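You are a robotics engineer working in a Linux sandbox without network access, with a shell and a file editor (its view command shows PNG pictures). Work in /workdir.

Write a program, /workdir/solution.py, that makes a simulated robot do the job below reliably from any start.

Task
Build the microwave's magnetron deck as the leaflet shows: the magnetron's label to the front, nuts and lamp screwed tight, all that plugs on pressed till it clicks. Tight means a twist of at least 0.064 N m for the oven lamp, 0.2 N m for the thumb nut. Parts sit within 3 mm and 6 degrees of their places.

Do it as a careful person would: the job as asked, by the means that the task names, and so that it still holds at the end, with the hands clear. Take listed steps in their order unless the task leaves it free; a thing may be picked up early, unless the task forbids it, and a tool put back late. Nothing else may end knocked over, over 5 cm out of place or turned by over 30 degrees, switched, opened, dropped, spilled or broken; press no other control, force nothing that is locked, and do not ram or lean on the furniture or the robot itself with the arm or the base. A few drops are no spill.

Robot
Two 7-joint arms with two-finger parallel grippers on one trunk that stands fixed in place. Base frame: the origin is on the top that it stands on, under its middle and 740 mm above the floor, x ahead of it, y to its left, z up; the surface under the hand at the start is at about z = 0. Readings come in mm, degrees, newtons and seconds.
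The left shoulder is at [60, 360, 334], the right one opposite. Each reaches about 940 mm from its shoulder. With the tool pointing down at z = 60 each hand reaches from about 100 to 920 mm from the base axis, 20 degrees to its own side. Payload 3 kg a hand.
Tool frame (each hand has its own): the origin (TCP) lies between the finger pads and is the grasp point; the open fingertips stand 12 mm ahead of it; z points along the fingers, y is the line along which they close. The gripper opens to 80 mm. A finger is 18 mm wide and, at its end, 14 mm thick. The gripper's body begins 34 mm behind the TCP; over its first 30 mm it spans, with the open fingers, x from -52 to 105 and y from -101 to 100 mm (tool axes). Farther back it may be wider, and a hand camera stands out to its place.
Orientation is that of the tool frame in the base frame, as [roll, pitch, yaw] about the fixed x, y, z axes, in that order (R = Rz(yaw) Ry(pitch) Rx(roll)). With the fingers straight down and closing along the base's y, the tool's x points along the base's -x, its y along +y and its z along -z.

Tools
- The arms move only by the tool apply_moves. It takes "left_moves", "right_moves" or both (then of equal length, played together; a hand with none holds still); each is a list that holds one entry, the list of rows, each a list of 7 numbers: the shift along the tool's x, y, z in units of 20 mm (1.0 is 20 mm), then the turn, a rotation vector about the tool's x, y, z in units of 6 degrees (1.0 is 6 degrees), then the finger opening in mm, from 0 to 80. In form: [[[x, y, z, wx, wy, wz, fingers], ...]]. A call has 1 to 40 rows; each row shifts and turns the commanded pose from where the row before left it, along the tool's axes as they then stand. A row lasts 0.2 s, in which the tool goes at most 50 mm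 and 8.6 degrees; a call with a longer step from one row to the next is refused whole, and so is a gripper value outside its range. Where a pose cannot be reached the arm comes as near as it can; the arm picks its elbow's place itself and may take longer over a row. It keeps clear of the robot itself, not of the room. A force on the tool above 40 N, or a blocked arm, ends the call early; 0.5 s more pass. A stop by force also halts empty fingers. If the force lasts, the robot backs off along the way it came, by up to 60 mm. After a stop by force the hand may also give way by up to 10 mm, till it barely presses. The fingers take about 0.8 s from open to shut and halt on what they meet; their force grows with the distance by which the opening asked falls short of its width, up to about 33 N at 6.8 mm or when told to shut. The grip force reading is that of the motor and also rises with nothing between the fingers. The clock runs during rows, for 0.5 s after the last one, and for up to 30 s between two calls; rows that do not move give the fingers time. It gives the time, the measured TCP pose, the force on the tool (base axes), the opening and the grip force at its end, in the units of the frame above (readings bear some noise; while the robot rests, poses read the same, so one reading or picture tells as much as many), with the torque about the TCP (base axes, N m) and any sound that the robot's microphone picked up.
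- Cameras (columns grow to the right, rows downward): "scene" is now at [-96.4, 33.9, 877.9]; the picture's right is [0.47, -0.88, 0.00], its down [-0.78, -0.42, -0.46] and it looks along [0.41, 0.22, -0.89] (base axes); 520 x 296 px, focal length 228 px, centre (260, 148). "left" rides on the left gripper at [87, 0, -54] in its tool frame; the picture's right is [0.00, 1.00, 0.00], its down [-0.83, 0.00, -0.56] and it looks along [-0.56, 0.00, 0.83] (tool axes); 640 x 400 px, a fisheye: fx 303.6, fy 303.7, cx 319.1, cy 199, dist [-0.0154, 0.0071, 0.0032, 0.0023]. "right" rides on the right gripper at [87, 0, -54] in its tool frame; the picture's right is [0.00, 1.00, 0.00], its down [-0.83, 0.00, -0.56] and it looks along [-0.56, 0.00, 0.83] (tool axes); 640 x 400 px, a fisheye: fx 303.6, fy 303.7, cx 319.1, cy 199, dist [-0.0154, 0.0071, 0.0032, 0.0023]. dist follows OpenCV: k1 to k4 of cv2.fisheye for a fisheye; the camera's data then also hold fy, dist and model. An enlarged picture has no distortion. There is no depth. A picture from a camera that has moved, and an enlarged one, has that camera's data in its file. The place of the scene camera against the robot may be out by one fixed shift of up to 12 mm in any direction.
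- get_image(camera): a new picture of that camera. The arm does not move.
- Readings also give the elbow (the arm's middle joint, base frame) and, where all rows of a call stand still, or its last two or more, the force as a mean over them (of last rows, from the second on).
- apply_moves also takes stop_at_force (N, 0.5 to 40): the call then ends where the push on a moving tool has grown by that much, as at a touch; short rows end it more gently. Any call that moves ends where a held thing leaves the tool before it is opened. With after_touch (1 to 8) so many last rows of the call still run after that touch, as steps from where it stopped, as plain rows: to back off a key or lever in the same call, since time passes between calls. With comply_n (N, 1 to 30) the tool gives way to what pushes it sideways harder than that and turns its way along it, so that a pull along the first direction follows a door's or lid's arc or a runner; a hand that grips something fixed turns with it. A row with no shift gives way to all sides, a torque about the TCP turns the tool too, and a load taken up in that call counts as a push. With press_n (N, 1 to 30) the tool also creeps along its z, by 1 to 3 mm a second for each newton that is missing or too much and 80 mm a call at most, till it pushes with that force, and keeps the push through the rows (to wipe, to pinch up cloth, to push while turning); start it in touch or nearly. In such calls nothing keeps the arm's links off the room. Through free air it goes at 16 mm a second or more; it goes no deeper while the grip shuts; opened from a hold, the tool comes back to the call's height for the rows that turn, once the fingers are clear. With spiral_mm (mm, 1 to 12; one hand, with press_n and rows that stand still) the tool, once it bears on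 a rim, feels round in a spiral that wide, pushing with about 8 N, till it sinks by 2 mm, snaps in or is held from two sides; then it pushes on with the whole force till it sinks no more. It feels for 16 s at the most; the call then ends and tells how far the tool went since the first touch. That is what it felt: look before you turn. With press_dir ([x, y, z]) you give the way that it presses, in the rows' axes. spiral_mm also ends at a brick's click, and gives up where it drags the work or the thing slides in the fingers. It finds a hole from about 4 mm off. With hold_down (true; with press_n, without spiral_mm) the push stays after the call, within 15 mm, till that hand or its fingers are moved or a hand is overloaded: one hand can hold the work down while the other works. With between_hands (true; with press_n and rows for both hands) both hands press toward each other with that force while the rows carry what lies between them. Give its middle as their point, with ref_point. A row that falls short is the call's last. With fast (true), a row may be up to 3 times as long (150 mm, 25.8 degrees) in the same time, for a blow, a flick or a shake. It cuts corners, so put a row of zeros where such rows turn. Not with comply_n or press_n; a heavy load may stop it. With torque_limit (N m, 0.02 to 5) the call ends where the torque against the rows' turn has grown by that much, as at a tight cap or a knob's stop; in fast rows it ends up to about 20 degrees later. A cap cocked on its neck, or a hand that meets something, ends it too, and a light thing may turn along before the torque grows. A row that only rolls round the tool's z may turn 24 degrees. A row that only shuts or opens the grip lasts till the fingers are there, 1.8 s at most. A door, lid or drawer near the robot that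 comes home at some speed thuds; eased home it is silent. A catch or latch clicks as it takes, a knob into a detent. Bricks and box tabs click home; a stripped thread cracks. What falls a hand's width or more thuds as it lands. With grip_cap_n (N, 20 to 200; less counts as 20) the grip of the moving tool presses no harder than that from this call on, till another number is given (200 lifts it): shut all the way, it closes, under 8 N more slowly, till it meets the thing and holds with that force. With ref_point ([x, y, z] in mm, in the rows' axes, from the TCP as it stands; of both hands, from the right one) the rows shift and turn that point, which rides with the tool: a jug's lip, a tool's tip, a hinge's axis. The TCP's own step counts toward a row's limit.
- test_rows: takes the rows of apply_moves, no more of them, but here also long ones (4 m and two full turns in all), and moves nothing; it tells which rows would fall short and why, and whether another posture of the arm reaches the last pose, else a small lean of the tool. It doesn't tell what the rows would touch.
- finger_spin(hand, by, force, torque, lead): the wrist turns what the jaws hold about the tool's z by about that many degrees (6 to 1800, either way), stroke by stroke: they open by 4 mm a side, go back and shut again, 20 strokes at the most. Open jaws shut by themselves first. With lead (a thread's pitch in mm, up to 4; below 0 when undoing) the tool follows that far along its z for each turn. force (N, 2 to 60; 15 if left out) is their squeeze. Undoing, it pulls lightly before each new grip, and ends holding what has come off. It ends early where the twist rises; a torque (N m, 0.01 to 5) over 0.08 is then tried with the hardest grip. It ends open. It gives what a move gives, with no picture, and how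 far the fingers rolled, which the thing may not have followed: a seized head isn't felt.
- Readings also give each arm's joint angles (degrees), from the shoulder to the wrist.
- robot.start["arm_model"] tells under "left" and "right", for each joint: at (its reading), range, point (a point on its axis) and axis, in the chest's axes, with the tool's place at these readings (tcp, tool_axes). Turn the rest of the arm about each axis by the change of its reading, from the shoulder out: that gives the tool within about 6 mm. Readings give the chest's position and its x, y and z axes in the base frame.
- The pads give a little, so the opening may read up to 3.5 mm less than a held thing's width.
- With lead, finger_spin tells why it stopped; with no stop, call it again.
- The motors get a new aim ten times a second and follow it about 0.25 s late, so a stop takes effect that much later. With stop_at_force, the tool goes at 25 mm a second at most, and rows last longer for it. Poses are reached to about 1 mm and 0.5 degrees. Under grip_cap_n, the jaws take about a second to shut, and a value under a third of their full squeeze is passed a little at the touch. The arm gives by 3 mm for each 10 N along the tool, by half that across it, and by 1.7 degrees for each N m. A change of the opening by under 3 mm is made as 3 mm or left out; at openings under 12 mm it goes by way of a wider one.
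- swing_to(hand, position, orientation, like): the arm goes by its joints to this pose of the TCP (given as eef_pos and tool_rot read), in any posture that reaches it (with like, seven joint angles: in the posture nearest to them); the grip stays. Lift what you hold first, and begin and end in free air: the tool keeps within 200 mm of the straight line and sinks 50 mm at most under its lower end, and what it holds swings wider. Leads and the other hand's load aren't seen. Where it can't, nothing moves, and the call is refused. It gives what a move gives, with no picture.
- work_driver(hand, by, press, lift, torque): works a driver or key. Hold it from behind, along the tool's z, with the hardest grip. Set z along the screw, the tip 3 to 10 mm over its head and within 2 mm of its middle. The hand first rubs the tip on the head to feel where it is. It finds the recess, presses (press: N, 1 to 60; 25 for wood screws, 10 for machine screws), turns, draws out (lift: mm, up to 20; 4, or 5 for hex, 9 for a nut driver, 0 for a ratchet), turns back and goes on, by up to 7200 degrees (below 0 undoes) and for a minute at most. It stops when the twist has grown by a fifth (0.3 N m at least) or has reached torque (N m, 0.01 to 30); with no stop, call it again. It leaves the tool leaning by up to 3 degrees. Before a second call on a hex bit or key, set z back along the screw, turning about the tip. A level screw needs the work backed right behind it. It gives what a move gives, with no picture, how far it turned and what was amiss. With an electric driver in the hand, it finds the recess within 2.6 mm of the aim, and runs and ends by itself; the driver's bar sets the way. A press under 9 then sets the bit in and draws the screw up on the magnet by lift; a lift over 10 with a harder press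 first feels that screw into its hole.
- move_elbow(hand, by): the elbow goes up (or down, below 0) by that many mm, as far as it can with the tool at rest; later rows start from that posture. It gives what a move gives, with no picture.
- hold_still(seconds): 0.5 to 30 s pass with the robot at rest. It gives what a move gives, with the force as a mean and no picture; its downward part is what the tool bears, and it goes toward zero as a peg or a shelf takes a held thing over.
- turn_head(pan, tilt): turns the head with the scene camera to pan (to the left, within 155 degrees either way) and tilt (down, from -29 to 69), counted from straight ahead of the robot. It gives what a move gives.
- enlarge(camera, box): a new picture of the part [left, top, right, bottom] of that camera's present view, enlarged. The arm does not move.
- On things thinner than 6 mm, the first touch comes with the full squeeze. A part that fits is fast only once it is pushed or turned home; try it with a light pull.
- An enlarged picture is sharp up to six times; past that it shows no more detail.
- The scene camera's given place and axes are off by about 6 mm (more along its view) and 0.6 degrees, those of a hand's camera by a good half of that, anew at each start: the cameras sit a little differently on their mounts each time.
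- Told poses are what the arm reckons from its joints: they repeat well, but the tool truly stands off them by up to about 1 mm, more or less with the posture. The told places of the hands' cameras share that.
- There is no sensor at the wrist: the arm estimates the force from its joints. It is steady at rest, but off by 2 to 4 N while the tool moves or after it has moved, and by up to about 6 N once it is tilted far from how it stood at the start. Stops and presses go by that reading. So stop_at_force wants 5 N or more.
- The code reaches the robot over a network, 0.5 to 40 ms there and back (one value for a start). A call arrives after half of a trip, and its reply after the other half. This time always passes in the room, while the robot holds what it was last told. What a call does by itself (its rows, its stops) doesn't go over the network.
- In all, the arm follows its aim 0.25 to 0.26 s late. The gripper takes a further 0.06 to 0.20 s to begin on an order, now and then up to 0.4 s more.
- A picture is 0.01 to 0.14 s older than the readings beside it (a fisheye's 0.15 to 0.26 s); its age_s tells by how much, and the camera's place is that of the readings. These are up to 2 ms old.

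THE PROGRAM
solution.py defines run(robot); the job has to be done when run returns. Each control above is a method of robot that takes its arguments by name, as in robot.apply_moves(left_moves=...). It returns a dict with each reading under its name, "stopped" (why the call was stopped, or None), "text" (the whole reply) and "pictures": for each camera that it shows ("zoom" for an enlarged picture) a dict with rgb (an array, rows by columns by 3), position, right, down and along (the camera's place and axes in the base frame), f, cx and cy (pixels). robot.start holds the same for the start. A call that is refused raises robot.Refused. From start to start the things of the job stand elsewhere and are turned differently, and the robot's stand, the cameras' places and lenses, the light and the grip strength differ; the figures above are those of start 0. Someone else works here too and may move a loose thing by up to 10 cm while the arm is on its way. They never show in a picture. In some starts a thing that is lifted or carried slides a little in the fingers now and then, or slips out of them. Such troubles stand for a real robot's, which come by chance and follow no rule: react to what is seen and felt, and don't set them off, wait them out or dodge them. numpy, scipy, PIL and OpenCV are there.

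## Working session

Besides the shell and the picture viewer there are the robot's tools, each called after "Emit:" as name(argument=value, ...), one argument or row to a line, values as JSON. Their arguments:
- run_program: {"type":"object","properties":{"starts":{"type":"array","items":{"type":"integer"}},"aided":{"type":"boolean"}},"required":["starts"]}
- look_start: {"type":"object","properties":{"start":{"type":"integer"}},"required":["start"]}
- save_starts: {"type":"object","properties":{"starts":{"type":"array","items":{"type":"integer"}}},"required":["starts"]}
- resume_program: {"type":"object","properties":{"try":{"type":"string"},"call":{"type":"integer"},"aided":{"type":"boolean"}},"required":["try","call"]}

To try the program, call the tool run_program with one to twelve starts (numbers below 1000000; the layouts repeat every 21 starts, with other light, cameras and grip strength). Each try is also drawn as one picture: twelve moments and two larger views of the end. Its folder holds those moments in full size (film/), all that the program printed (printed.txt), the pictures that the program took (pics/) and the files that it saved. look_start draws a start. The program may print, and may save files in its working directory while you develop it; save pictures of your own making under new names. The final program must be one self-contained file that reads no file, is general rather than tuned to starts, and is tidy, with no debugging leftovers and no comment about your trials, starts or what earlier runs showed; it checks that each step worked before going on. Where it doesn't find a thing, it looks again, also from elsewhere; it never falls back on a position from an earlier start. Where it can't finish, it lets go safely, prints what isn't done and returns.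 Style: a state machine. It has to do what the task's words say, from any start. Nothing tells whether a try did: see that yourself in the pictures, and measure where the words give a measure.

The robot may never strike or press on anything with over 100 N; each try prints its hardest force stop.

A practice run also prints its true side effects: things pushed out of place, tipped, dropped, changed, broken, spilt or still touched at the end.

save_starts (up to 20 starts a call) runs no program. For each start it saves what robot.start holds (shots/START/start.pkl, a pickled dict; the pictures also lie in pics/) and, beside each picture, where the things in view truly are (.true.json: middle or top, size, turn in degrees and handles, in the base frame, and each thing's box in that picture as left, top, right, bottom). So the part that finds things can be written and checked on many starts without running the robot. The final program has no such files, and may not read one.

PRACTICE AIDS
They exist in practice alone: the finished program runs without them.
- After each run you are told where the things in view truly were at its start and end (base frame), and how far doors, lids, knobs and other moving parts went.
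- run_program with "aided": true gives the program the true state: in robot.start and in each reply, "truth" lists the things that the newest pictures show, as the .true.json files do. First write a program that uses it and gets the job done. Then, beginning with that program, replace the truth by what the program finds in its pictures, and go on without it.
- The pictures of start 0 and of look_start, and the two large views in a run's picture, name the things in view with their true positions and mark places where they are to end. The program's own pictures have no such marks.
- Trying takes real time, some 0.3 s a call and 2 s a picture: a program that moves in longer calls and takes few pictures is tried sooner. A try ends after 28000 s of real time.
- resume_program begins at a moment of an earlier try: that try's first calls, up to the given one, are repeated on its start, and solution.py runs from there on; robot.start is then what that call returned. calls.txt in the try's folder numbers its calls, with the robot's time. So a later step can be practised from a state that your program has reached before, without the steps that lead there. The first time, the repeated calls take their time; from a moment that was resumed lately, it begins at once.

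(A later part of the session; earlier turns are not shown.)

```bash
cd /workdir/dev; cat src/e_body.py src/f_plan.py
```

```text
# ---------------------------------------------------------------------------
# Moving and looking
# ---------------------------------------------------------------------------

DOWN = turn(Y, 180)
WIDE = 80.0
MARGIN = 18.0
PARKED = np.array([0.0, -35, -70, 115, -30, 80, 19])
AIM = CAMERA @ turn(X, 8)


class Setback(Exception):
    """A step did not go as planned."""


def cheapest(options, rate, least=0.0):
    """The result with the lowest cost. Options are (first cost, option); `rate` gives (further cost, result) or None."""
    best = None
    for cost, option in sorted(options, key=lambda entry: entry[0]):
        if best and cost + least >= best[0]:
            break
        rated = rate(option)
        if rated and (best is None or cost + rated[0] < best[0]):
            best = (cost + rated[0], rated[1])
    return best


def rows_along(poses, opening, step=30.0, degrees=8.0):
    """Rows that take the tool straight from pose to pose, by at most `step` and `degrees` each."""
    rows = []
    for start, end in itertools.pairwise(poses):
        distance, turned = gap(start, end)
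        count = max(1, int(np.ceil(max(distance / step, turned / degrees))))
        for a, b in itertools.pairwise(blend(start, end, k / count) for k in range(count + 1)):
            change = inv(a) @ b
            rows.append([*(change[:3, 3] / 20).tolist(), *(rotvec(change) / 6).tolist(), float(opening)])
    return rows


def still_rows(count, opening):
    return [[0.0] * 6 + [float(opening)]] * count


class Hand:
    """`load` is the thing it holds, `hold` that thing's pose in the tool's frame, `trail` its way back to free air."""

    def __init__(self, side, start):
        self.side = side
        self.arm = Arm(side, start['arm_model'][side]['range'])
        self.lens = {key: start['pictures'][side][key] for key in ('f', 'cx', 'cy')}
        self.correction = np.eye(4)
        self.mat = None
        self.asked = WIDE
        self.load = self.hold = None
        self.trail = []
        self.read(start)

    def read(self, reply):
        turned = Rotation.from_euler('xyz', reply[self.side + '_tool_rot'], degrees=True)
        self.pose = frame(reply[self.side + '_eef_pos'], turned.as_matrix())
        self.joints = np.array(reply[self.side + '_joint angles'], float)
        self.opening = float(reply[self.side + '_opening'])
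        self.force = np.array(reply[self.side + '_force'], float)
        self.torque = np.array(reply[self.side + '_torque'], float)
        if self.load:
            self.load.pose = self.pose @ self.hold


class Body:
    """The robot, and the things that it knows of."""

    def __init__(self, robot):
        self.robot = robot
        self.hands = [Hand(side, robot.start) for side in ('left', 'right')]
        self.active = self.hands[0]
        self.things = []
        self.clicked = False
        self.random = np.random.default_rng(0)

    def call(self, control, **arguments):
        try:
            reply = getattr(self.robot, control)(**arguments)
        except self.robot.Refused as refusal:
            raise Setback(f'{control} was refused: {refusal}') from None
        if 'left_eef_pos' in reply:
            for hand in self.hands:
                hand.read(reply)
        self.clicked |= any(sound in str(reply.get('heard')) for sound in ('snap', 'click'))
        for hand in self.hands:
            if hand.load and (hand.opening < 3 or 'left the tool' in str(reply.get('stopped'))):
                hand.load = None
                raise Setback('the part slipped out of the fingers')
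        return reply

    def known(self, kind):
        return [thing for thing in self.things if thing.kind is kind]

    def on_table(self, points, border=0.0):
        """Which points lie over the table. The leaflet stands in its middle, at the back."""
        x, y, _ = np.moveaxis(move(inv(self.known(LEAFLET)[0].pose), points), -1, 0)
        return (np.abs(x) < 750 - border) & (y < np.where(np.abs(x) < 210, 10, 205) - border / 2) & (points[..., 0] > border - 110)

    def other(self, hand):
        return self.hands[hand is self.hands[0]]

    def room(self, hand, load=None, hold=None):
        """What the hand has to keep clear of once the other is parked."""
        if load is None:
            load, hold = hand.load, hand.hold
        other = self.other(hand)
        return Room([thing for thing in self.things if thing is not load], hand.arm, other.arm.balls(PARKED),
                    None if load is None else move(hold, load.kind.shape.outline))

    def travel(self, hand, goal):
        """Parks the other arm, and takes this one through free air to the posture."""
        other = self.other(hand)
        for each in self.hands:
            self.back_out(each)
        if np.abs(other.joints - PARKED).max() > 10:
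            room = self.room(other)
            room.other = hand.arm.balls(hand.joints)
            self.swing(other, PARKED, room)
        self.active = hand
        self.swing(hand, goal, self.room(hand))

    def swing(self, hand, goal, room):
        """Where the robot declines a swing close to itself, the tool is led along the same way."""
        way = room.route(hand.joints, goal, MARGIN, self.random)
        if way is None:
            hand.arm.shunned.append(goal)
            raise Setback('there is no free way for the arm')
        for start, end in zip([hand.joints, *way], way):
            count = int(np.ceil((np.abs(end - start) / [50, 50, 50, 50, 70, 70, 130]).max()))
            for joints in np.linspace(start, end, count + 1)[1:]:
                pose = hand.arm.tool(joints)
                turned = Rotation.from_matrix(pose[:3, :3]).as_euler('xyz', degrees=True)
                try:
                    reply = self.call('swing_to', hand=hand.side, position=pose[:3, 3].tolist(),
                                      orientation=turned.tolist(), like=joints.tolist())
                except Setback:
                    reply = self.glide(hand, *map(hand.arm.tool, np.linspace(hand.joints, joints, 9)[1:]), step=20)
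                if reply['stopped'] or gap(hand.pose, pose)[0] > 12:
                    hand.arm.shunned.append(goal)
                    raise Setback(f'the arm did not get there: {reply["stopped"]}')

    def play(self, hand, rows, **options):
        for first in range(0, len(rows), 40):
            reply = self.call('apply_moves', **{hand.side + '_moves': [rows[first:first + 40]]}, **options)
            if reply['stopped']:
                break
        return reply

    def glide(self, hand, *poses, step=30.0, degrees=7.0, **options):
        return self.play(hand, rows_along([hand.pose, *poses], hand.asked, step, degrees), **options)

    def ensure_reach(self, hand, *poses):
        """Asks the robot whether the tool can go straight from pose to pose."""
        rows = rows_along([hand.pose, *poses], hand.asked, 40, 20)[:40]
        text = self.call('test_rows', **{hand.side + '_moves': [rows]})['text']
        if 'fall short' in text:
            hand.arm.shunned.append(hand.joints)
            raise Setback(text)

    def feel(self, hand, *poses):
        """Glides slowly in among the things, through what should be free air, and notes the way back."""
        self.ensure_reach(hand, *poses)
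        for pose in poses:
            hand.trail.append(hand.pose)
            self.glide(hand, pose, step=5, degrees=2, stop_at_force=10)
            if gap(hand.pose, pose)[0] > 3:
                hand.arm.shunned.append(hand.joints)
                raise Setback('the hand met something')

    def back_out(self, hand):
        """Goes back to free air by the way the hand came."""
        trail, hand.trail = hand.trail[::-1], []
        if trail and self.glide(hand, *trail, step=10, degrees=4)['stopped']:
            hand.trail = [trail[-1], frame(trail[-1][:3, 3] * Z - hand.pose[:3, 3] * Z) @ hand.pose]
            raise Setback('the hand was stopped on its way out')

    def open_to(self, hand, opening, **options):
        hand.asked = opening
        self.play(hand, still_rows(2, opening), **options)

    def press(self, hand, force, rows, **options):
        """Pushes straight down."""
        self.play(hand, still_rows(rows, hand.asked), press_n=force, press_dir=(-hand.pose[2, :3]).tolist(), **options)

    def stroke(self, hand, arc, closed, squeeze):
        """Takes the tool along the arc with the fingers at `closed`, and back with them open.

        Returns the torque about the vertical with which it was held back at the arc's end.
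        """
        there = (rows_along([hand.pose, arc[0]], hand.asked) + still_rows(1, closed) + rows_along(arc, closed)
                 + still_rows(2, closed))
        stopped = self.play(hand, there, grip_cap_n=squeeze)['stopped']
        torque = hand.torque[2]
        print(' %.2f' % torque, end='')  # dev
        if stopped or self.play(hand, still_rows(1, hand.asked) + rows_along(arc[::-1], hand.asked))['stopped']:
            raise Setback('the hand met something as it turned')
        return torque

    def picture(self, hand, points, border=0.15, slop=0.6):
        """An enlarged picture of the points by the hand's camera."""
        self.call('hold_still', seconds=0.5)
        local = move(inv(hand.pose @ CAMERA @ hand.correction), points)
        off_axis = np.arctan2(np.linalg.norm(local[:, :2], axis=1), local[:, 2])[:, None]
        pixels = unit(local[:, :2]) * off_axis * hand.lens['f'] + [hand.lens['cx'], hand.lens['cy']]
        low, high = np.clip([pixels.min(0), pixels.max(0)], 0, [640, 400])
        half = int(np.clip((high - low).max() * (0.5 + border), 55, 165))
        column, row = np.clip((low + high) / 2, half, [640 - half, 400 - half]).astype(int).tolist()
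        reply = self.call('enlarge', camera=hand.side, box=[column - half, row - half, column + half, row + half])
        view = View(reply['pictures']['zoom'], hand)
        view.slop = slop
        view.cover = [Thing(fingers_at(round(hand.opening, 1)), hand.pose)]
        if hand.load:
            view.cover.append(Thing(hand.load.kind, hand.load.pose))
        other = self.other(hand)
        view.balls = np.vstack([hand.arm.balls(hand.joints)[:OUTER_ARM.start], other.arm.balls(other.joints)])
        return view

    def look(self, points, distance, rate_direction, hands=None, border=0.15):
        """Takes a camera to where it sees the points best, and returns its picture.

        rate_direction gives the cost of looking from a direction (from the points to the eye).
        """
        target = (points.min(0) + points.max(0)) / 2
        sights, rooms = {}, {hand: self.room(hand) for hand in hands or self.hands if not hand.load}
        options = []
        for index, direction in enumerate(DIRECTIONS):
            first = rate_direction(direction)
            for farther, roll in itertools.product((1.0, 1.4), range(0, 360, 30)):
                pose = frame(target + direction * distance * farther) @ align(Z, -direction) @ turn(Z, roll) @ inv(AIM)
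                for hand in rooms:
                    outward = unit((pose[:3, 3] - hand.arm.shoulder) * [1, 1, 0])
                    awkward = 2 * (1 + pose[2, 2]) + 0.4 * (1 + pose[:3, 0] @ outward) + 0.8 * (hand is not self.active)
                    options.append((first + awkward + 3 * (farther - 1), (hand, pose, (index, farther))))

        def rate(option):
            hand, pose, key = option
            eye = move(pose, CAMERA[:3, 3])
            if key not in sights:
                sights[key] = in_sight(eye, points, [thing for thing in self.things if thing.kind is not UNKNOWN])
            postures = hand.arm.postures(pose, 5)
            costs = hand.arm.strain(postures) + np.abs(postures - hand.joints).mean(1) / 50
            for k in np.argsort(costs)[:5:2]:
                if rooms[hand].clearance(postures[k])[0] > MARGIN + 12:
                    balls = np.vstack([hand.arm.balls(postures[k])[:OUTER_ARM.start], rooms[hand].other])
                    seen = sights[key] & in_sight(eye, points, (), balls)
                    return costs[k] + 10 * (1 - seen.mean()), (hand, postures[k])
            return None

        best = cheapest(options, rate, 2.0)
        if best is None:
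            raise Setback('no place to look from')
        hand, joints = best[1]
        self.travel(hand, joints)
        if hand.asked != WIDE and not hand.load:
            self.open_to(hand, WIDE)
        return self.picture(hand, points, border)


# ---------------------------------------------------------------------------
# Choosing how to hold a thing
# ---------------------------------------------------------------------------

LEANS = (0, 7, 13, 18, 24, 32, 39, 45, 51, 58, 68, 80, 90, 105, 120, 135)
DEPTHS = (2, 5, 8, 11, 14, 17)
EXIT_STEPS = [((0, 0, 1), -1.0), *[((*side, up), 0.3 - 0.8 * up) for up in (1, 0) for side in ((1, 0), (0, 1), (0, -1), (-1, 0))]]
PROBES = np.array([(x, y, -34) for x in (-20, 20) for y in (-101, -50, 0, 50, 101)]
                  + [(x, y, z) for x, z in ((-52, -43), (96, -46), (76, -60)) for y in (-13, 13)], float)
PAD = np.array(list(itertools.product(np.linspace(-8, 8, 9), [0], np.linspace(-5, 12, 18))))


@dataclass(eq=False)
class Grip:
    """`tool` is the tool's pose in the thing's frame."""
    tool: np.ndarray
    width: float
    lean: float


@dataclass(eq=False)
class Stance:
    """How a hand gets at a thing: from the posture `joints` in free air to the posture `inner`.

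    `way` holds the shifts of the tool from its last pose at the start, at each bend, and where the thing comes free.
    `at` is the thing's pose, in that one of its like-looking turns to which the grip refers.
    """
    hand: Hand
    joints: np.ndarray
    way: list
    inner: np.ndarray
    opening: float
    at: np.ndarray


@cache
def grips_of(kind):
    """(cost, grip) for each way to hold a thing of this kind."""
    grips, signs = [], BOTH if kind.fold == 1 else (1,)
    for (middle, axis, width, cost), sign, depth in itertools.product(kind.grips, signs, DEPTHS):
        upright = frame(middle, np.column_stack([np.cross(sign * axis, -Z), sign * axis, -Z]))
        for lean in {side * degrees for degrees in LEANS for side in BOTH}:
            tool = upright @ turn(Y, lean) @ shift(z=-depth)
            covered = kind.shape.distance(move(tool, PAD + Y * (width / 2 - 1)), 2) < 0
            spare = min(kind.shape.distance(move(tool, PAD * 1.12 + Y * side * (width / 2 + 3)), 3).min() for side in BOTH)
            if spare > 0.6 and (covered.mean() > 0.2 or depth <= 11):
                grips.append((cost + (depth / 8) ** 2 + abs(lean) / 25, Grip(tool, width, lean)))
    return grips


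class Site:
    """A thing in one pose, and the ways in which the hands can get at it there.

    `rise` is how far the thing must go straight up to come free; `slant` is the sine by which the pads may lean.
    A round thing is tried at every `notch` degrees.
    """

    def __init__(self, body, thing, pose, rise, slant=0.1, notch=15):
        self.body, self.kind, self.rise, self.slant = body, thing.kind, rise, slant
        self.poses = pose @ self.kind.turns
        if self.kind.fold == ROUND:
            pose = level(pose, self.kind.axis)
            self.poses = np.array([pose @ side @ turn(self.kind.axis, -degrees)
                                   for side in self.kind.turns[::ROUND] for degrees in np.arange(0, 360, notch)])
        self.others = [other for other in body.things if other is not thing]
        self.here = Thing(self.kind, pose)
        self.spot = Spot(self.others + [self.here], self.here.middle)
        self.around = Spot(self.others, self.here.middle)
        for name in ('clear_turns', 'fit', 'room', 'stance'):
            setattr(self, name, cache(getattr(self, name)))

    def clear_turns(self, grip):
        """The thing's turns in which the gripper is about level, points down, and has no corner in anything."""
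        tools = self.poses @ grip.tool
        turns = np.flatnonzero((tools[:, 2, 2] < -0.1) & (np.abs(tools[:, 2, 1]) < self.slant))
        probes = PROBES @ tools[turns, :3, :3].swapaxes(1, 2) + tools[turns, None, :3, 3]
        return turns[self.spot.distance(probes.reshape(-1, 3)).reshape(-1, len(PROBES)).min(1) > 0]

    def options(self, grip, hand):
        """(first cost, turn) for each turn in which this hand may be able to apply the grip."""
        turns = self.clear_turns(grip)
        tools = self.poses[turns] @ grip.tool
        wrists = np.linalg.norm(tools[:, :3, 3] - tools[:, :3, 2] * REACH - hand.arm.shoulder, axis=1)
        outward = unit((self.here.middle - hand.arm.shoulder) * [1, 1, 0])
        costs = 2 * (1 + tools[:, 2, 2]) + 12 * tools[:, 2, 1] ** 2 + 0.2 * (1 + tools[:, :3, 0] @ outward)
        return [(cost, index) for cost, index, wrist in zip(costs, turns, wrists) if 120 < wrist < 805]

    def tightness(self, pose, opening, width):
        """The cost of the gripper's being close to things, or None if it touches them."""
        fingers, rest = self.spot.clearance(pose, opening)
        if fingers < 0.8 or rest < 1.5:
            return None
        fingers = min(fingers, self.around.clearance(pose, width)[0])
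        return None if fingers < 0.8 else 3 * np.exp((0.8 - fingers) / 1.5) + 4 * np.exp((1.5 - rest) / 3)

    def fit(self, grip, index):
        """The cost of this grip in this turn, and how wide the fingers can open there; or None."""
        for extra, spare in ((0, 14), (0.8, 9), (2, 5)):
            opening = min(WIDE, grip.width + spare)
            tight = self.tightness(self.poses[index] @ grip.tool, opening, grip.width)
            if tight is not None:
                return extra + tight, opening
        return None

    def room(self, grip, hand):
        return Room(self.others + [self.here], hand.arm, self.body.other(hand).arm.balls(PARKED),
                    move(inv(grip.tool), self.kind.shape.outline))

    def stance_in(self, grip, hand, index):
        """The best (cost, stance) for this grip and hand in this turn, or None."""
        if not self.fit(grip, index):
            return None
        (tight, opening), pose, room = self.fit(grip, index), self.poses[index] @ grip.tool, self.room(grip, hand)
        postures = hand.arm.postures(pose, 4)
        costs = hand.arm.strain(postures) + np.abs(postures - hand.joints).mean(1) / 120
        ranked = np.argsort(costs)[:40]
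        ranked = ranked[room.clearance(postures[ranked], with_hand=False) > 5] if len(ranked) else ranked
        for k in ranked[:9:4]:
            found = self.way_out(pose, opening, grip, postures[k], room)
            if found:
                return tight + costs[k] + found[0], Stance(hand, *found[1:], postures[k], opening, self.poses[index])
        return None

    def stance(self, grip, hand):
        """The best (cost, stance) for this grip and hand, or None."""
        return cheapest(self.options(grip, hand), lambda index: self.stance_in(grip, hand, index), 1.5)

    def way_out(self, pose, opening, grip, joints, room):
        """Cost, posture in free air, and the way from there to the pose; or None. It is sought upward first."""
        free = frame(unit(Z - pose[2, 1] * pose[:3, 1]) * self.rise) @ pose
        if any(min(self.spot.clearance(blend(pose, free, share), opening)) < 0.6 for share in (0.3, 0.6, 1)):
            return None
        load = move(inv(grip.tool), self.kind.shape.outline)
        outward = unit((pose[:3, 3] - room.arm.shoulder) * [1, 1, 0])
        axes = 30 * np.array([outward, np.cross(Z, outward), Z])
        order = itertools.count()
        queue, tried = [(0.0, next(order), [(0, 0, 0), (0, 0, 0)], joints)], set()
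        while queue and len(tried) < 36:
            rank, _, cells, before = heapq.heappop(queue)
            if cells[0] in tried:
                continue
            tried.add(cells[0])
            here, halfway = (frame(cell @ axes) @ free for cell in (np.array(cells[0]), np.mean(cells[:2], axis=0)))
            if cells[0] != cells[1] and any(min(*self.spot.clearance(p, opening), self.around.distance(move(p, load)).min()) < 1.5
                                            for p in (here, halfway)):
                continue
            posture = room.arm.nearest(here, before)
            if posture is None or np.abs(posture - before).max() > 35 or room.clearance(posture, False)[0] < 3:
                continue
            if cells[0][2] and room.clearance(posture)[0] > MARGIN - 4:
                steps = np.diff(cells, axis=0)
                bends = [cell for cell, a, b in zip(cells[1:], steps, steps[1:]) if (a != b).any()]
                return (0.7 * np.abs(steps[:, :2]).sum() + 0.5 * room.arm.strain(posture), posture,
                        [frame(cell @ axes) @ free @ inv(pose) for cell in np.array([cells[0], *bends])])
            for step, price in EXIT_STEPS:
                heapq.heappush(queue, (rank + price, next(order), [tuple(np.add(cells[0], step)), *cells], posture))
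        return None


def level(pose, axis):
    """A round thing's pose, turned about its axis till one of its other axes is level."""
    along = pose[:3, :3] @ axis
    sideways = unit(np.cross(Z if abs(along[2]) < 0.999 else X, along))
    return frame(pose[:3, 3], np.column_stack([along, sideways, np.cross(along, sideways)] if axis is X
                                              else [np.cross(sideways, along), sideways, along]))


def best_grip(sites, hands, penalty=lambda grip, hand: 0):
    """The cheapest (cost, (grip, stances)) with which one hand can hold the thing at all of the sites, or None."""
    options = []
    for (cost, grip), hand in itertools.product(grips_of(sites[0].kind), hands):
        firsts = [min((first for first, _ in site.options(grip, hand)), default=None) for site in sites]
        if None not in firsts:
            options.append((cost + sum(firsts) + penalty(grip, hand), (grip, hand, sum(firsts))))

    def rate(option):
        grip, hand, counted = option
        found = []
        for site in sites:
            found.append(site.stance(grip, hand))
            if not found[-1]:
                return None
        return sum(cost for cost, _ in found) - counted, (grip, [stance for _, stance in found])

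    return cheapest(options, rate, 2.5 * len(sites))


def best_stroke(site, hands, penalty=lambda grip, hand: 0):
    """The cheapest (cost, (grip, stance, degrees)) by which a hand can turn a round thing clockwise, or None."""
    count = len(site.poses)
    notch, options = 360 / count, []
    for (cost, grip), hand in itertools.product(grips_of(site.kind), hands):
        firsts = {index: first for first, index in site.options(grip, hand)} if abs(grip.lean) < 35 else {}
        for index, first in firsts.items():
            run = list(itertools.takewhile(firsts.__contains__, (index + np.arange(int(120 / notch) + 1)) % count))
            if len(run) > 1:
                hoped = 300 / (notch * (len(run) - 1))
                options.append((cost + first + hoped + penalty(grip, hand), (grip, hand, run, hoped)))

    def rate(option):
        grip, hand, run, hoped = option
        fits = list(itertools.takewhile(bool, (site.fit(grip, index) for index in run)))
        found = (len(fits) - 1) * notch > 3.5 and site.stance_in(grip, hand, run[0])
        if not found:
            return None
        cost, stance = found
        posture, rated = stance.inner, []
        for k in range(1, len(fits)):
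            before, posture = posture, hand.arm.nearest(site.poses[run[k]] @ grip.tool, posture)
            if (posture is None or np.abs(posture - before).max() > 12 + 2 * notch
                    or site.room(grip, hand).clearance(posture, False)[0] < 5):
                break
            tight = max(fit[0] for fit in fits[:k + 1]) - fits[0][0]
            rated.append((cost + tight + hand.arm.strain(posture) + 300 / (notch * k) - hoped, k))
        if not rated:
            return None
        cost, notches = min(rated)
        stance.opening = min(grip.width + 9, *(fit[1] for fit in fits[:notches + 1]))
        return cost, (grip, stance, notches * notch)

    return cheapest(options, rate, 8.0)


def free_places(body, thing, count=8):
    """Places on the table with much room around them, and far apart."""
    places = np.array(list(itertools.product(range(130, 620, 20), range(-800, 801, 20), [0.0])))
    room = np.min([box_distance(np.abs(move(inv(other.pose @ pose), places + [0, 0, 8])) - half)
                   for other in body.things if other is not thing for pose, half in other.kind.shape.blocks], axis=0)
    reaches = np.sort([np.linalg.norm((places - hand.arm.shoulder)[:, :2], axis=1) for hand in body.hands], axis=0)
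    room -= thing.kind.shape.radius
    worth = np.where((room > 8) & body.on_table(places, 120), np.minimum(room, 110) + 50 * (reaches[1] < 680), -np.inf)
    worth -= np.maximum(np.abs(reaches[0] - 450) - 100, 0) / 3 + np.linalg.norm(places - thing.middle, axis=1) / 20
    chosen = []
    while len(chosen) < count and np.isfinite(worth.max()):
        chosen.append(places[worth.argmax()])
        worth[np.linalg.norm(places - chosen[-1], axis=1) < 110] = -np.inf
    return chosen


def stopover(body, thing, goal, reach):
    """The cheapest plan that lays the thing down where it can be taken up again as the goal wants it, or None.

    `reach` gives the (cost, plan) by which the thing gets to a site. If there is no such place, the thing is laid on
    another side, from which there may be.
    """
    kind = thing.kind
    downs = sorted(kind.downs, key=lambda down: angle(kind.nearest(kind.resting(down), thing.pose)[2, :3], thing.pose[2, :3]))
    downs = [down for down in downs if kind.stands(down)]
    plans, others = [], []
    for place in free_places(body, thing):
        for yaw, down in itertools.product(body.random.permutation(np.arange(0, 360, 45)), downs[:3]):
            if yaw >= kind.period(down):
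                continue
            site = Site(body, thing, frame(place) @ turn(Z, yaw) @ kind.resting(down), 15)
            there = reach(site)
            onward = there and best_grip([goal, site], body.hands)
            if there:
                (plans if onward else others).append((there[0] + (onward[0] if onward else 20 * (down is downs[0])), there[1]))
            if len(plans) >= 3:
                return min(plans, key=lambda plan: plan[0])
    return min(plans or others, key=lambda plan: plan[0], default=None)
```

```bash
cd /workdir/dev; cat src/g_steps.py; cat src/d_arm.py; cat exp2.py; cat harness.py
```

```text
# ---------------------------------------------------------------------------
# The leaflet's steps
# ---------------------------------------------------------------------------

@dataclass(eq=False)
class Step:
    """A part goes on its base at `seat` (in the base's frame).

    entry: the height over the seat at which the two first meet.  bearing: the height at which it stops when rightly
    aimed and not pushed.  clicks: it is pressed home.  twist, lead: the torque in N m to which it is screwed, and its
    thread's pitch.  fast: it has clicked or come tight.
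    """
    kind: Kind
    base: Kind
    seat: np.ndarray
    entry: float
    bearing: float = 1.0
    clicks: bool = False
    twist: float = 0.0
    lead: float = 0.0
    part: Thing = None
    fast: bool = False


def leaflet_steps():
    return [*[Step(GROMMET, DECK, shift(65, 68 * side, 12), 32) for side in BOTH],
            Step(GASKET, DECK, shift(-110, 0, 36), 4, 2),
            Step(MAGNETRON, DECK, shift(-110, 0, 40.3), 20),
            Step(MOTOR, DECK, shift(65, 0, 24), 20),
            *[Step(NUT, DECK, shift(-110, 75 * side, 43.3), 15.3, 5.5, twist=0.2, lead=1) for side in BOTH],
            *[Step(NUT, DECK, shift(65, 68 * side, 27.8), 16.2, 5.5, twist=0.2, lead=1) for side in BOTH],
            Step(LID, MAGNETRON, shift(-16, 0, 77), 8, clicks=True),
            Step(CUTOUT, MAGNETRON, shift(30, 0, 55), 6, clicks=True),
            Step(DUCT, DECK, shift(-18, 0, 12), 15),
            Step(WHEEL, MOTOR, shift(0, 0, 39.6), 14, clicks=True),
            Step(RELAY, DECK, shift(165, -5, 24), 8, 6, clicks=True),
            Step(FUSE, DECK, shift(165, -66, 25.3), 6, 2.5, clicks=True),
            Step(CAPACITOR, DECK, shift(165, 60, 12), 22),
            Step(BOOT, CAPACITOR, shift(0, 0, 79), 10, clicks=True),
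            Step(LAMP, DECK, shift(-190, -50, 16), 16, 9.4, twist=0.064, lead=2.8)]


# ---------------------------------------------------------------------------
# The arms: kinematics and bulk
# ---------------------------------------------------------------------------

UPPER_ARM, ELBOW, FOREARM, WRIST, REACH = 316.0, 82.5, 384.0, 88.0, 207.0
LINKS = ((0, 0, 0), (0, -90, 0), (0, 90, UPPER_ARM), (ELBOW, 90, 0), (-ELBOW, -90, FOREARM), (0, 90, 0),
         (WRIST, 90, REACH))
JOINT_ZEROS = np.array([0, 0, 0, 0, 0, 180.0, 0])
JOINT_SENSES = {'left': np.array([-1, 1, -1, -1, -1, -1, -1]), 'right': np.array([1, 1, 1, -1, 1, -1, 1])}
SHOULDER = np.array([60.0, 360.0, 334.0])
FOOT_ZONE = (100, 143)  # Radius and height of the space round each arm's foot that the robot keeps its hands out of.
HALF_TURN = np.diag([-1.0, -1.0, 1.0])
TWISTS = {degrees: turn(X, degrees)[:3, :3] for degrees in (-90, 0, 90)}

# Balls that cover the arm: link (-1 is the foot, 6 the tool), middle in that link's frame, radius.
ARM_BALLS = np.array([
    (-1, -85, 0, -290, 80), (-1, -5, 45, -310, 62), (-1, -5, -45, -310, 62), (-1, 0, 0, -250, 74),
    (0, 0, 0, -170, 64), (0, 0, -35, -85, 66), (0, 0, -65, 0, 68), (1, 0, 0, 0, 62), (1, 0, 0, 65, 68),
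    (1, 0, -80, 45, 76), (2, 0, 0, -165, 68), (2, 0, 0, -95, 62), (2, 45, 35, -40, 62),
    (3, 0, 0, -52, 64), (3, 0, 0, 52, 64), (3, -50, 45, 30, 62), (4, 0, 0, -275, 62), (4, 0, 15, -215, 60),
    (4, 0, 62, -160, 42), (4, 0, 85, -110, 38), (4, 0, 88, -55, 44), (4, 0, 72, 0, 58),
    (5, 0, 0, -5, 54), (5, 88, 28, 0, 56), (5, 88, -25, 0, 54), (6, 0, 0, -130, 49), (6, 0, 70, -122, 30),
    (6, 0, -70, -122, 30), (6, 93, 0, -64, 24), (6, 52, 0, -86, 20), (6, -38, 0, -60, 28),
    *[(6, 0, y, z, 32) for y in (-80, -40, 0, 40, 80) for z in (-55, -86)],
    *[(6, 0, y, -8, 23) for y in (-48, -24, 0, 24, 48)]], float)
FOOT, TRUNK, FOREARM_BALLS, OUTER_ARM, HAND_BALLS = slice(0, 5), slice(0, 13), slice(16, 20), slice(19, None), slice(28, None)


def about_z(radians):
    cosine, sine = np.cos(radians), np.sin(radians)
    axes = np.zeros(np.shape(radians) + (3, 3))
    axes[..., 0, 0], axes[..., 0, 1], axes[..., 1, 0], axes[..., 1, 1], axes[..., 2, 2] = cosine, -sine, sine, cosine, 1
    return axes


class Arm:
    """Joint angles are in degrees, as the robot reads them."""

    def __init__(self, side, limits):
        self.shoulder = SHOULDER * [1, 1 if side == 'left' else -1, 1]
        self.senses = JOINT_SENSES[side]
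        self.low, self.high = np.array(limits, float).T
        self.shunned, self.wariness = [], 0.0

    def links(self, joints):
        """Origins and axes of the foot and the seven links; the last is the tool."""
        joints = np.radians(np.asarray(joints, float) * self.senses + JOINT_ZEROS)
        origins = [np.broadcast_to(self.shoulder, joints.shape[:-1] + (3,))]
        axes = [np.broadcast_to(np.eye(3), joints.shape[:-1] + (3, 3))]
        for index, (sideways, degrees, along) in enumerate(LINKS):
            turned = axes[-1] @ TWISTS[degrees] @ about_z(joints[..., index])
            origins.append(origins[-1] + axes[-1][..., 0] * sideways + turned[..., 2] * along)
            axes.append(turned)
        axes[-1] = axes[-1] @ HALF_TURN
        return np.stack(origins, -2), np.stack(axes, -3)

    def tool(self, joints):
        origins, axes = self.links(joints)
        return frame(origins[-1], axes[-1])

    def balls(self, joints, table=ARM_BALLS):
        """Middles and radii of the balls that cover the arm."""
        origins, axes = self.links(joints)
        link = table[:, 0].astype(int) + 1
        centres = origins[..., link, :] + (axes[..., link, :, :] @ table[:, 1:4, None])[..., 0]
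        return np.concatenate([centres, np.broadcast_to(table[:, 4:], centres.shape[:-1] + (1,))], -1)

    def postures(self, pose, step=3.0):
        """The joint angles that reach the pose, for the last joint in steps over its range."""
        last = np.radians(np.arange(self.low[6], self.high[6], step) * self.senses[6])
        sixth_axes = pose[:3, :3] @ HALF_TURN @ about_z(-last) @ TWISTS[-90]
        wrist = pose[:3, 3] - self.shoulder - REACH * pose[:3, 2] - WRIST * sixth_axes[..., 0]
        upper, lower = np.hypot(UPPER_ARM, ELBOW), np.hypot(FOREARM, ELBOW)
        found = []
        with np.errstate(invalid='ignore'):
            fourth = (np.arccos((upper ** 2 + lower ** 2 - (wrist ** 2).sum(-1)) / (2 * upper * lower))
                      + np.arctan2(UPPER_ARM, ELBOW) + np.arctan2(FOREARM, ELBOW) - 2 * np.pi)
            across = ELBOW - ELBOW * np.cos(fourth) - UPPER_ARM * np.sin(fourth)
            along = ELBOW * np.sin(fourth) - UPPER_ARM * np.cos(fourth) - FOREARM
            back = -np.einsum('nji,nj->ni', sixth_axes, wrist)
            lean = np.arcsin(back[:, 2] / across)
            for fifth in (lean, np.pi - lean):
                sixth = np.arctan2(along, across * np.cos(fifth)) - np.arctan2(back[:, 1], back[:, 0])
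                outer = TWISTS[90] @ about_z(fourth) @ TWISTS[-90] @ about_z(fifth) @ TWISTS[90] @ about_z(sixth)
                inner = sixth_axes @ outer.swapaxes(1, 2)
                for sign in BOTH:
                    found.append(np.column_stack([np.arctan2(sign * inner[:, 1, 2], sign * inner[:, 0, 2]),
                                                  sign * np.arccos(np.clip(inner[:, 2, 2], -1, 1)),
                                                  np.arctan2(sign * inner[:, 2, 1], -sign * inner[:, 2, 0]),
                                                  fourth, fifth, sixth, last]))
            middle = (self.low + self.high) / 2
            joints = ((np.degrees(np.vstack(found)) - JOINT_ZEROS) * self.senses - middle + 180) % 360 - 180 + middle
            return joints[self.margin(joints) > 3]

    def margin(self, joints):
        return np.minimum(joints - self.low, self.high - joints).min(-1)

    def strain(self, joints):
        """How awkward a posture is: near a joint's end, stretched out, wrung, or like one that was not reached."""
        room = np.minimum(joints - self.low, self.high - joints)
        return (4 * np.exp(-room / 7).sum(-1) + 4 * np.exp((28 - joints[..., 3]) / 10)
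                + ((joints[..., [0, 2, 4]] / [110, 130, 90]) ** 2).sum(-1)
                + sum(6 * np.exp(-((joints - posture) ** 2).sum(-1) / 40 ** 2) for posture in self.shunned))

    def nearest(self, pose, joints):
        """The posture for this pose that follows on from `joints`, or None."""
        found = self.postures(pose, 1.5)
        if not len(found):
            return None
        return found[np.argmin(((found - joints) ** 2).sum(1) + 30 * self.strain(found))]


CAMERA = frame((87, 0, -54), np.column_stack([Y, np.cross(unit((-0.5612, 0, 0.8277)), Y), unit((-0.5612, 0, 0.8277))]))
TIP = 12.25


@cache
def gripper_parts(opening):
    """The fingers, the body and the camera: each as its pose in the tool's frame and its boxes' low and high corners."""
    fingers = []
    for half, inner, outer, back, front in ((7.2, 0, 14.4, 0, TIP), (9, 0, 14.4, -5.5, 10.5), (9.3, 8.4, 19, -11, -5.5),
                                            (10, 11, 22.6, -17, -11), (10.5, 12.5, 26, -34, -17)):
        fingers += [((-half, opening / 2 + inner, back), (half, opening / 2 + outer, front)),
                    ((-half, -opening / 2 - outer, back), (half, -opening / 2 - inner, front))]
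    body = [((-20.5, -102, -150), (20.5, 102, -34)), ((-53, -17, -80), (-20, 17, -42)), ((20, -7, -104), (82, 7, -66)),
            ((-45, -32, -160), (45, 32, -106))]
    camera = [((-13.3, -13.3, -24.7), (13.3, 13.3, 1.9))]
    return [(pose, np.array(boxes, float)) for pose, boxes in ((np.eye(4), fingers), (np.eye(4), body), (CAMERA, camera))]


@cache
def gripper_corners(opening):
    ends = list(itertools.product((False, True), repeat=3))
    return [move(pose, np.where(ends, boxes[:, :1], boxes[:, 1:]).reshape(-1, 3)) for pose, boxes in gripper_parts(opening)]


@cache
def fingers_at(opening):
    solids = []
    outline = [(x * side, z) for side in BOTH for x, z in ((8.8, -5.5), (8.8, 9.3), (6.3, 11.8))]
    for side in BOTH:
        for colour, inner, outer in (('black', 0, 9.5), ('metal', 9.5, 14.35)):
            solids.append(Solid([(x, side * (opening / 2 + y), z) for x, z in outline for y in (inner, outer)], colour))
        sections = ((8.8, 8.4, 16, -5.5), (10.5, 18.5, 26, -23), (10.5, 12.5, 26, -34))
        solids.append(Solid([(x * k, side * (opening / 2 + y), z) for x, *ys, z in sections for y in ys for k in BOTH],
                            weight=0))
    return Kind('fingers', Shape(solids + [box(40, 202, (-105, -34), weight=0)], 0.7))


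# ---------------------------------------------------------------------------
# What stands in the way
# ---------------------------------------------------------------------------

def box_distance(offsets):
    """Signed distance from a box, given how far a point lies outside its sides along each axis."""
    outside = np.maximum(offsets, 0)
    return np.sqrt(np.einsum('...k,...k', outside, outside)) + np.minimum(offsets.max(-1), 0)


class Room:
    """The things as rough boxes, and the other arm, against which a whole arm with its load is checked."""

    def __init__(self, things, arm, other, load=None):
        self.arm, self.other = arm, other
        self.table = ARM_BALLS if load is None else np.vstack([ARM_BALLS, [(6, *point, 6) for point in load]])
        self.radii = self.table[:, 4]
        blocks = [(thing.pose @ pose, half) for thing in things for pose, half in thing.kind.shape.blocks]
        self.axes = np.hstack([pose[:3, :3] for pose, _ in blocks]).astype(np.float32)
        self.centres = np.concatenate([pose[:3, 3] @ pose[:3, :3] for pose, _ in blocks]).astype(np.float32)
        self.halves = np.concatenate([half for _, half in blocks]).astype(np.float32)

    def clearance(self, joints, with_hand=True):
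        """The least room around the arm, for each posture."""
        centres = self.arm.balls(np.atleast_2d(joints), self.table)[..., :3]

        def between(part, others, radii):
            own = centres[:, part]
            squares = (own ** 2).sum(-1)[..., None] + (others ** 2).sum(-1)[..., None, :] - 2 * own @ others.swapaxes(-1, -2)
            return (np.sqrt(np.maximum(squares, 0)) - self.radii[part, None] - radii).min((1, 2))

        moving = slice(TRUNK.stop - 3, None if with_hand else HAND_BALLS.start - 3)
        offsets = np.abs(centres[:, moving].astype(np.float32) @ self.axes - self.centres) - self.halves
        things = box_distance(offsets.reshape(*offsets.shape[:2], -1, 3)).min(-1)
        x, y, z = np.moveaxis(centres[:, OUTER_ARM], -1, 0)
        feet = box_distance(np.stack([np.hypot(x - SHOULDER[0], np.abs(y) - SHOULDER[1]), z], -1) - FOOT_ZONE)
        return np.min([(np.minimum(things, centres[:, moving, 2]) - self.radii[moving]).min(1),
                       (feet - self.radii[OUTER_ARM]).min(1) - self.arm.wariness,
                       between(slice(FOOT.stop, None), self.other[:, :3], self.other[:, 3]) - 10 - self.arm.wariness,
                       between(OUTER_ARM, centres[:, TRUNK], self.radii[TRUNK]) + 10 - 2 * self.arm.wariness,
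                       between(HAND_BALLS, centres[:, FOREARM_BALLS], self.radii[FOREARM_BALLS]) + 20], axis=0)

    def passes(self, start, end, margin):
        """Whether the straight way between two postures keeps the margin, or what its ends have of it."""
        count = 3 + int((np.abs(end - start) @ [8, 8, 6, 6, 3, 3, 1.5]) / 25)
        room = self.clearance(np.linspace(start, end, count))
        steps = np.arange(count)
        return bool((room >= np.minimum(margin, np.minimum(room[0] + 2 * steps, room[-1] + 2 * steps[::-1])) - 1).all())

    def route(self, start, end, margin, random):
        """Postures by way of which the arm gets from start to end, or None."""
        if self.passes(start, end, margin):
            return [end]
        raised = np.array([0, -25, 0, 130, 0, 75, 0])
        for spread in (20, 45, 70):
            stops = start + (end - start) * random.uniform(-0.1, 1.1, (400, 1))
            stops += (raised - stops) * [0, 1, 1, 1, 1, 1, 0] * random.uniform(0, spread / 60, (400, 1))
            stops += random.normal(0, spread, (400, 7)) * random.uniform(0.1, 0.8, (400, 1))
            stops = stops[self.arm.margin(stops) > 6]
            stops = np.vstack([start, end, stops[self.clearance(stops) > margin + 5][:120]])
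            lengths = np.linalg.norm((stops[:, None] - stops) * [1.5, 1.5, 1.2, 1.2, 0.8, 0.8, 0.4], axis=2) + 15
            lengths[0, 1] = lengths[1, 0] = np.inf
            proven = set()
            for _ in range(250):
                before = dijkstra(lengths, indices=1, return_predecessors=True)[1]
                if before[0] < 0:
                    break
                way = [0]
                while way[-1] != 1:
                    way.append(before[way[-1]])
                for a, b in itertools.pairwise(way):
                    if (a, b) not in proven and not self.passes(stops[a], stops[b], margin):
                        lengths[a, b] = lengths[b, a] = np.inf
                        break
                    proven.add((a, b))
                else:
                    return list(stops[way[1:]])
        return None


class Spot:
    """The things around one place in their true shapes, against which the gripper is checked."""

    def __init__(self, things, centre):
        points, planes = [np.zeros((1, 3))], [np.array([[0, 0, 1.0, 0]])]
        for thing in things:
            shape, local = thing.kind.shape, move(inv(thing.pose), centre)
            near = [s for s in shape.solids if s.distance(local) < 230]
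            planes += [solid.planes @ inv(thing.pose) for solid in near]
            if near:
                points.append(move(thing.pose, shape.wires[np.linalg.norm(shape.wires - local, axis=1) < 230]))
        self.points = np.vstack(points).astype(np.float32)
        self.planes = np.vstack(planes).astype(np.float32)
        self.firsts = np.cumsum([0] + [len(p) for p in planes[:-1]])

    def distance(self, points):
        heights = points.astype(np.float32) @ self.planes[:, :3].T + self.planes[:, 3]
        return np.maximum.reduceat(heights, self.firsts, axis=1).min(1)

    def clearance(self, pose, opening, cap=10.0):
        """The room around the fingers, and around the rest of the gripper."""
        room = []
        for (mount, boxes), corners in zip(gripper_parts(opening), gripper_corners(opening)):
            low, high = boxes[:, 0], boxes[:, 1]
            local = move(inv(pose @ mount).astype(np.float32), self.points)
            near = local[((local > low.min(0) - cap) & (local < high.max(0) + cap)).all(1)][:, None]
            room.append(min(self.distance(move(pose, corners)).min(),
                            box_distance(np.maximum(low - near, near - high)).min(initial=cap)))
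        return room[0], min(room[1:])


from lib import *
def drag(job,k):
    b=job.body; h=b.hands[1]; deck=b.known(DECK)[0]
    def tru():
        b.picture(h,corners_of(deck),0.1); return [(t['centre'],t['yaw'],t['tilt']) for t in b.truth if 'deck' in t['name']]
    best=None; d=unit(deck.pose[:3,:3]@[1,1,0])
    for s in (1,-1):
        tool=frame(move(deck.pose,(65,68,27)),np.column_stack([np.cross(s*d,-Z),s*d,-Z]))
        ps=h.arm.postures(shift(z=90)@tool); c=h.arm.strain(ps)
        if best is None or c.min()<best[0]: best=(c.min(),ps[c.argmin()],tool)
    _,q,tool=best; b.travel(h,q); b.open_to(h,20); print(tru()); b.feel(h,tool)
    if k!=0: b.open_to(h,0,grip_cap_n=200)
    print('grip',h.opening,h.force); goal=frame(d*(40+7*(k==0))+Z*(3 if k==17 else 0))@tool
    for _ in range(3):
        r=b.glide(h,goal,step=1.5 if k!=9 else 3); print(h.force.round(1),h.torque.round(2),(h.pose[:3,3]-goal[:3,3]).round(1),r['stopped'],tru())
        if not r['stopped']: break
    b.open_to(h,24); b.back_out(h); print(tru())
def tighten(job,arc,degrees):
    b,h,step=job.body,job.hand,job.step
    def tru():
        b.picture(h,corners_of(job.part),0.3); ts=[t for t in b.truth if step.kind.name in t['name']]
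        if not ts: return None
        t=min(ts,key=lambda t:np.linalg.norm(t['centre']-job.part.middle)); return t['centre'],t['yaw'],t['tilt']
    tool=arc[len(arc)//2]; b.glide(h,tool); print(tru()); b.open_to(h,job.grip.width+2.2); print(h.opening)
    side=unit(tool[:3,1]*[1,1,0]); along=np.cross(side,Z)
    def laps(n,reach,bite,rows,dwell=0):
        P=lambda a,s:frame(along*a+side*s)@tool; R=rows_along([h.pose,P(-reach,0)],h.asked); at=P(-reach,0)
        for _ in range(n):
            for a,s,c in ((-1,-1,1),(1,-1,rows),(1,1,1),(-1,1,rows)):
                to=P(a*reach,s*(1+bite)); R+=rows_along([at,to],h.asked,gap(at,to)[0]/c+1e-6)+still_rows(dwell,h.asked); at=to
        R+=rows_along([at,P(-reach,0)],h.asked)
        r=b.play(h,R); print('n',n,'reach',reach,'bite',bite,'rows',rows,'dwell',dwell,r['stopped'],h.force.round(0),(h.pose[:3,3]-P(-reach,0)[:3,3]).round(1),tru())
    for a in [(1,7,1.5,3),(1,7,1.5,3),(2,7,1.5,3),(2,7,3,3),(2,7,1.5,2),(2,7,3,2),(2,7,1.5,3,1),(2,7,0.7,3),(3,3,1.5,1),(3,3,3,1),(3,3,1.5,2),(3,3,3,2),(3,3,2,1,1),(3,2,2,1,1),(3,2,2,2),(2,7,2,3),(2,7,2,3),(2,7,2,3),(2,7,2,3),(2,7,2,3),(2,7,2,3),(2,7,3,3),(2,7,4,3)]: laps(*a)
    b.open_to(h,job.goal.opening); nut=step.kind is NUT; axis=frame(job.target[:3,3])
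    for k in range(12):
        deg=5 if k<8 else 12; A=[axis@turn(Z,-deg*s)@inv(axis)@tool for s in np.linspace(-.5,.5,3 if k<8 else 4)]
        b.play(h,rows_along([h.pose,A[0]],h.asked)+still_rows(2,0),grip_cap_n=200 if nut else 20); t0=h.torque[2]
        r=b.play(h,rows_along(A,0),torque_limit=0.3 if nut else 0.2); print(deg,'t %.2f %.2f'%(t0,h.torque[2]),'ang %.1f'%gap(h.pose,A[0])[1],bool(r['stopped']),r.get('heard'),end=' ')
        b.play(h,still_rows(1,h.asked)); print(tru())
    return True
"""dev wrapper: logs, checkpoints (ck/NN.pkl at each choose), pictures with overlays; resumes by time_s"""
import sys,time,pickle,os,glob,traceback,json
import lib
from lib import *
KINDS={k.name:k for k in vars(lib).values() if isinstance(k,Kind)}; KINDS.update({k.name:k for k in TRAYS})
class P(pickle.Pickler):
    def persistent_id(s,o):
        if isinstance(o,Kind): return ('f',[k for k in np.arange(0,810)/10 if False] or float(o.shape.solids[0].points[:,1].max()*-2)) if o.name=='fingers' else ('k',o.name)
        if isinstance(o,Hand): return ('h',o.side)
class U(pickle.Unpickler):
    def persistent_load(s,p): return KINDS[p[1]] if p[0]=='k' else fingers_at(round(p[1],1)) if p[0]=='f' else s.hands[p[1]]
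def dump(o,f):
    with open(f,'wb') as h: P(h).dump(o)
class HH: pass
def load(f,hands=None):
    u=U(open(f,'rb'))
    if hands is None:
        hands={s:HH() for s in('left','right')}
        for s,(c,m) in pickle.load(open(os.path.dirname(f)+'/../hands.pkl','rb')).items(): hands[s].correction,hands[s].mat,hands[s].side=c,m,s
    u.hands=hands; return u.load()
TN={'magnetron deck':'deck','mesh gasket':'gasket','fan motor':'motor','air duct':'duct','rubber grommet':'grommet','thumb nut':'nut','thermal cutout':'cutout','filter box lid':'lid','blower wheel':'wheel','cartridge fuse':'fuse','power relay':'relay','terminal boot':'boot','oven lamp':'lamp'}
def truth(job,b):
    p=job.part; ts=[t for t in getattr(b,'truth',None) or [] if TN.get(t['name'],t['name'])==p.kind.name]
    if ts:
        t=min(ts,key=lambda t:np.linalg.norm(t['centre']-p.middle)); print('  TRUE',np.array(t['centre']),'yaw',t['yaw'],'tilt',t['tilt'],'mine',(p.middle-t['centre']).round(1),'yaw %.0f'%np.degrees(np.arctan2(p.pose[1,0],p.pose[0,0])) if p.kind.fold<3 else '')
class Stop(Exception): pass
def drive(robot,stop=lambda job,state:False,patch=None,resume=None):
    out=sys.stdout; sys.stdout=open('log.txt','w',buffering=1); os.makedirs('ck',exist_ok=True); os.makedirs('v',exist_ok=True)
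    np.set_printoptions(suppress=True,linewidth=200)
    t=robot.start['time_s']; saved=None; cv2.setNumThreads(1)
    if t>0:
        fs=sorted([f for f in sorted(glob.glob('/workdir/runs/*start%s/ck/*.pkl'%os.getcwd().split('start')[-1])) if not resume or all(w in f for w in resume.split())],key=lambda f:-abs(float(f.split('_')[-1][:-4])-t)); print('time',t)
        st=pickle.load(open('/workdir/shots/1/start.pkl','rb')); robot_start=dict(robot.start); 
        lens=pickle.load(open(os.path.dirname(fs[-1])+'/../lens.pkl','rb')); robot_start.update(lens)
        class R:
            start=robot_start
            def __getattr__(s,n): return getattr(robot,n)
        job=Job(R()); b=job.body; saved=load(fs[-1],{h.side:h for h in b.hands}); print('resumed',fs[-1])
        for h in b.hands: vars(h).update(saved['hands'][h.side])
        b.things,b.active=saved['things'],saved['active']; fresh=job.steps; vars(job).update(saved['job'])
        for a in job.steps:
            n=min((n for n in fresh if n.kind is a.kind),key=lambda n:gap(n.seat,a.seat)[0])
            for k,v in vars(n).items():
                if k not in('part','fast') or not hasattr(a,k): setattr(a,k,v)
    else:
        job=Job(robot); b=job.body; lens=dict(arm_model=robot.start['arm_model'],pictures={s:{k:robot.start['pictures'][s][k] for k in('f','cx','cy')} for s in('left','right')})
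    pickle.dump(lens,open('lens.pkl','wb'))
    call=b.call; clock=[t,0]; texts=open('texts.txt','w',buffering=1)
    def c(n,**k):
        try: r=call(n,**k)
        except Setback as e:
            texts.write('REFUSED %s %s %s\n'%(n,k,e)); print('  REFUSED',n,e,*([np.round(k['like']),'from',np.round([h for h in b.hands if h.side==k['hand']][0].joints),np.round(k['position']),np.round([h for h in b.hands if h.side==k['hand']][0].pose[:3,3])] if n=='swing_to' else [])); raise
        clock[0]=r.get('time_s',clock[0]); b.reply=r
        if n=='enlarge': b.truth=r.get('truth')
        extra=[l for l in r['text'].split('\n') if not l.startswith(('left_','right_','time_s','chest','head','truth','left joints allow','right joints allow'))]
        texts.write('%.2f %s %s | %s\n'%(clock[0],n,{a:v for a,v in k.items() if 'moves' not in a and a not in('position','orientation','like')},' / '.join(extra)[:400]))
        return r
    b.call=c; pic=b.picture
    def p(*a,**k):
        v=pic(*a,**k); clock[1]+=1; print('  [v%d]'%clock[1],end=''); dump((v,[Thing(x.kind,x.pose) for x in b.things if x is not v.hand.load]),'v/%d.pkl'%clock[1]); return v
    b.picture=p
    if patch: patch(job)
    state=getattr(job,saved['state']) if saved else job.rise; t0=time.time(); n=0
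    try:
        while state:
            name=state.__name__; n+=1; i=job.steps.index(job.step) if job.step else -1
            pickle.dump({h.side:(h.correction,h.mat) for h in b.hands},open('hands.pkl','wb'))
            if name not in('rise','survey'):
                dump(dict(state=name,things=b.things,active=b.active,job={k:v for k,v in vars(job).items() if k!='body' and not callable(v)}|({'views':[]} if name in('choose','study') else {}),hands={h.side:{k:getattr(h,k) for k in('correction','mat','asked','load','hold','trail')} for h in b.hands}),'ck/%03d_%s_%.2f.pkl'%(n,name,clock[0]))
            if name!='choose': print('%s %d %s t=%.2f real %.0f cpu %.0f'%(name,i,job.step.kind.name if job.step else '',clock[0],time.time()-t0,time.process_time()))
            if stop(job,name): break
            try:
                state=state()
                if name in('study','check') and job.part: truth(job,b)
            except Setback as e:
                if name in('study','check','pick','carry','insert') and job.part: truth(job,b)
                print('  at',b.active.pose[:3,3].round(1),b.active.force); state=job.after(e)
    except Exception: traceback.print_exc(file=sys.stdout)
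    print('end t=%.2f real %.0f cpu %.0f'%(clock[0],time.time()-t0,time.process_time()))
    sys.stdout=out; return job
```

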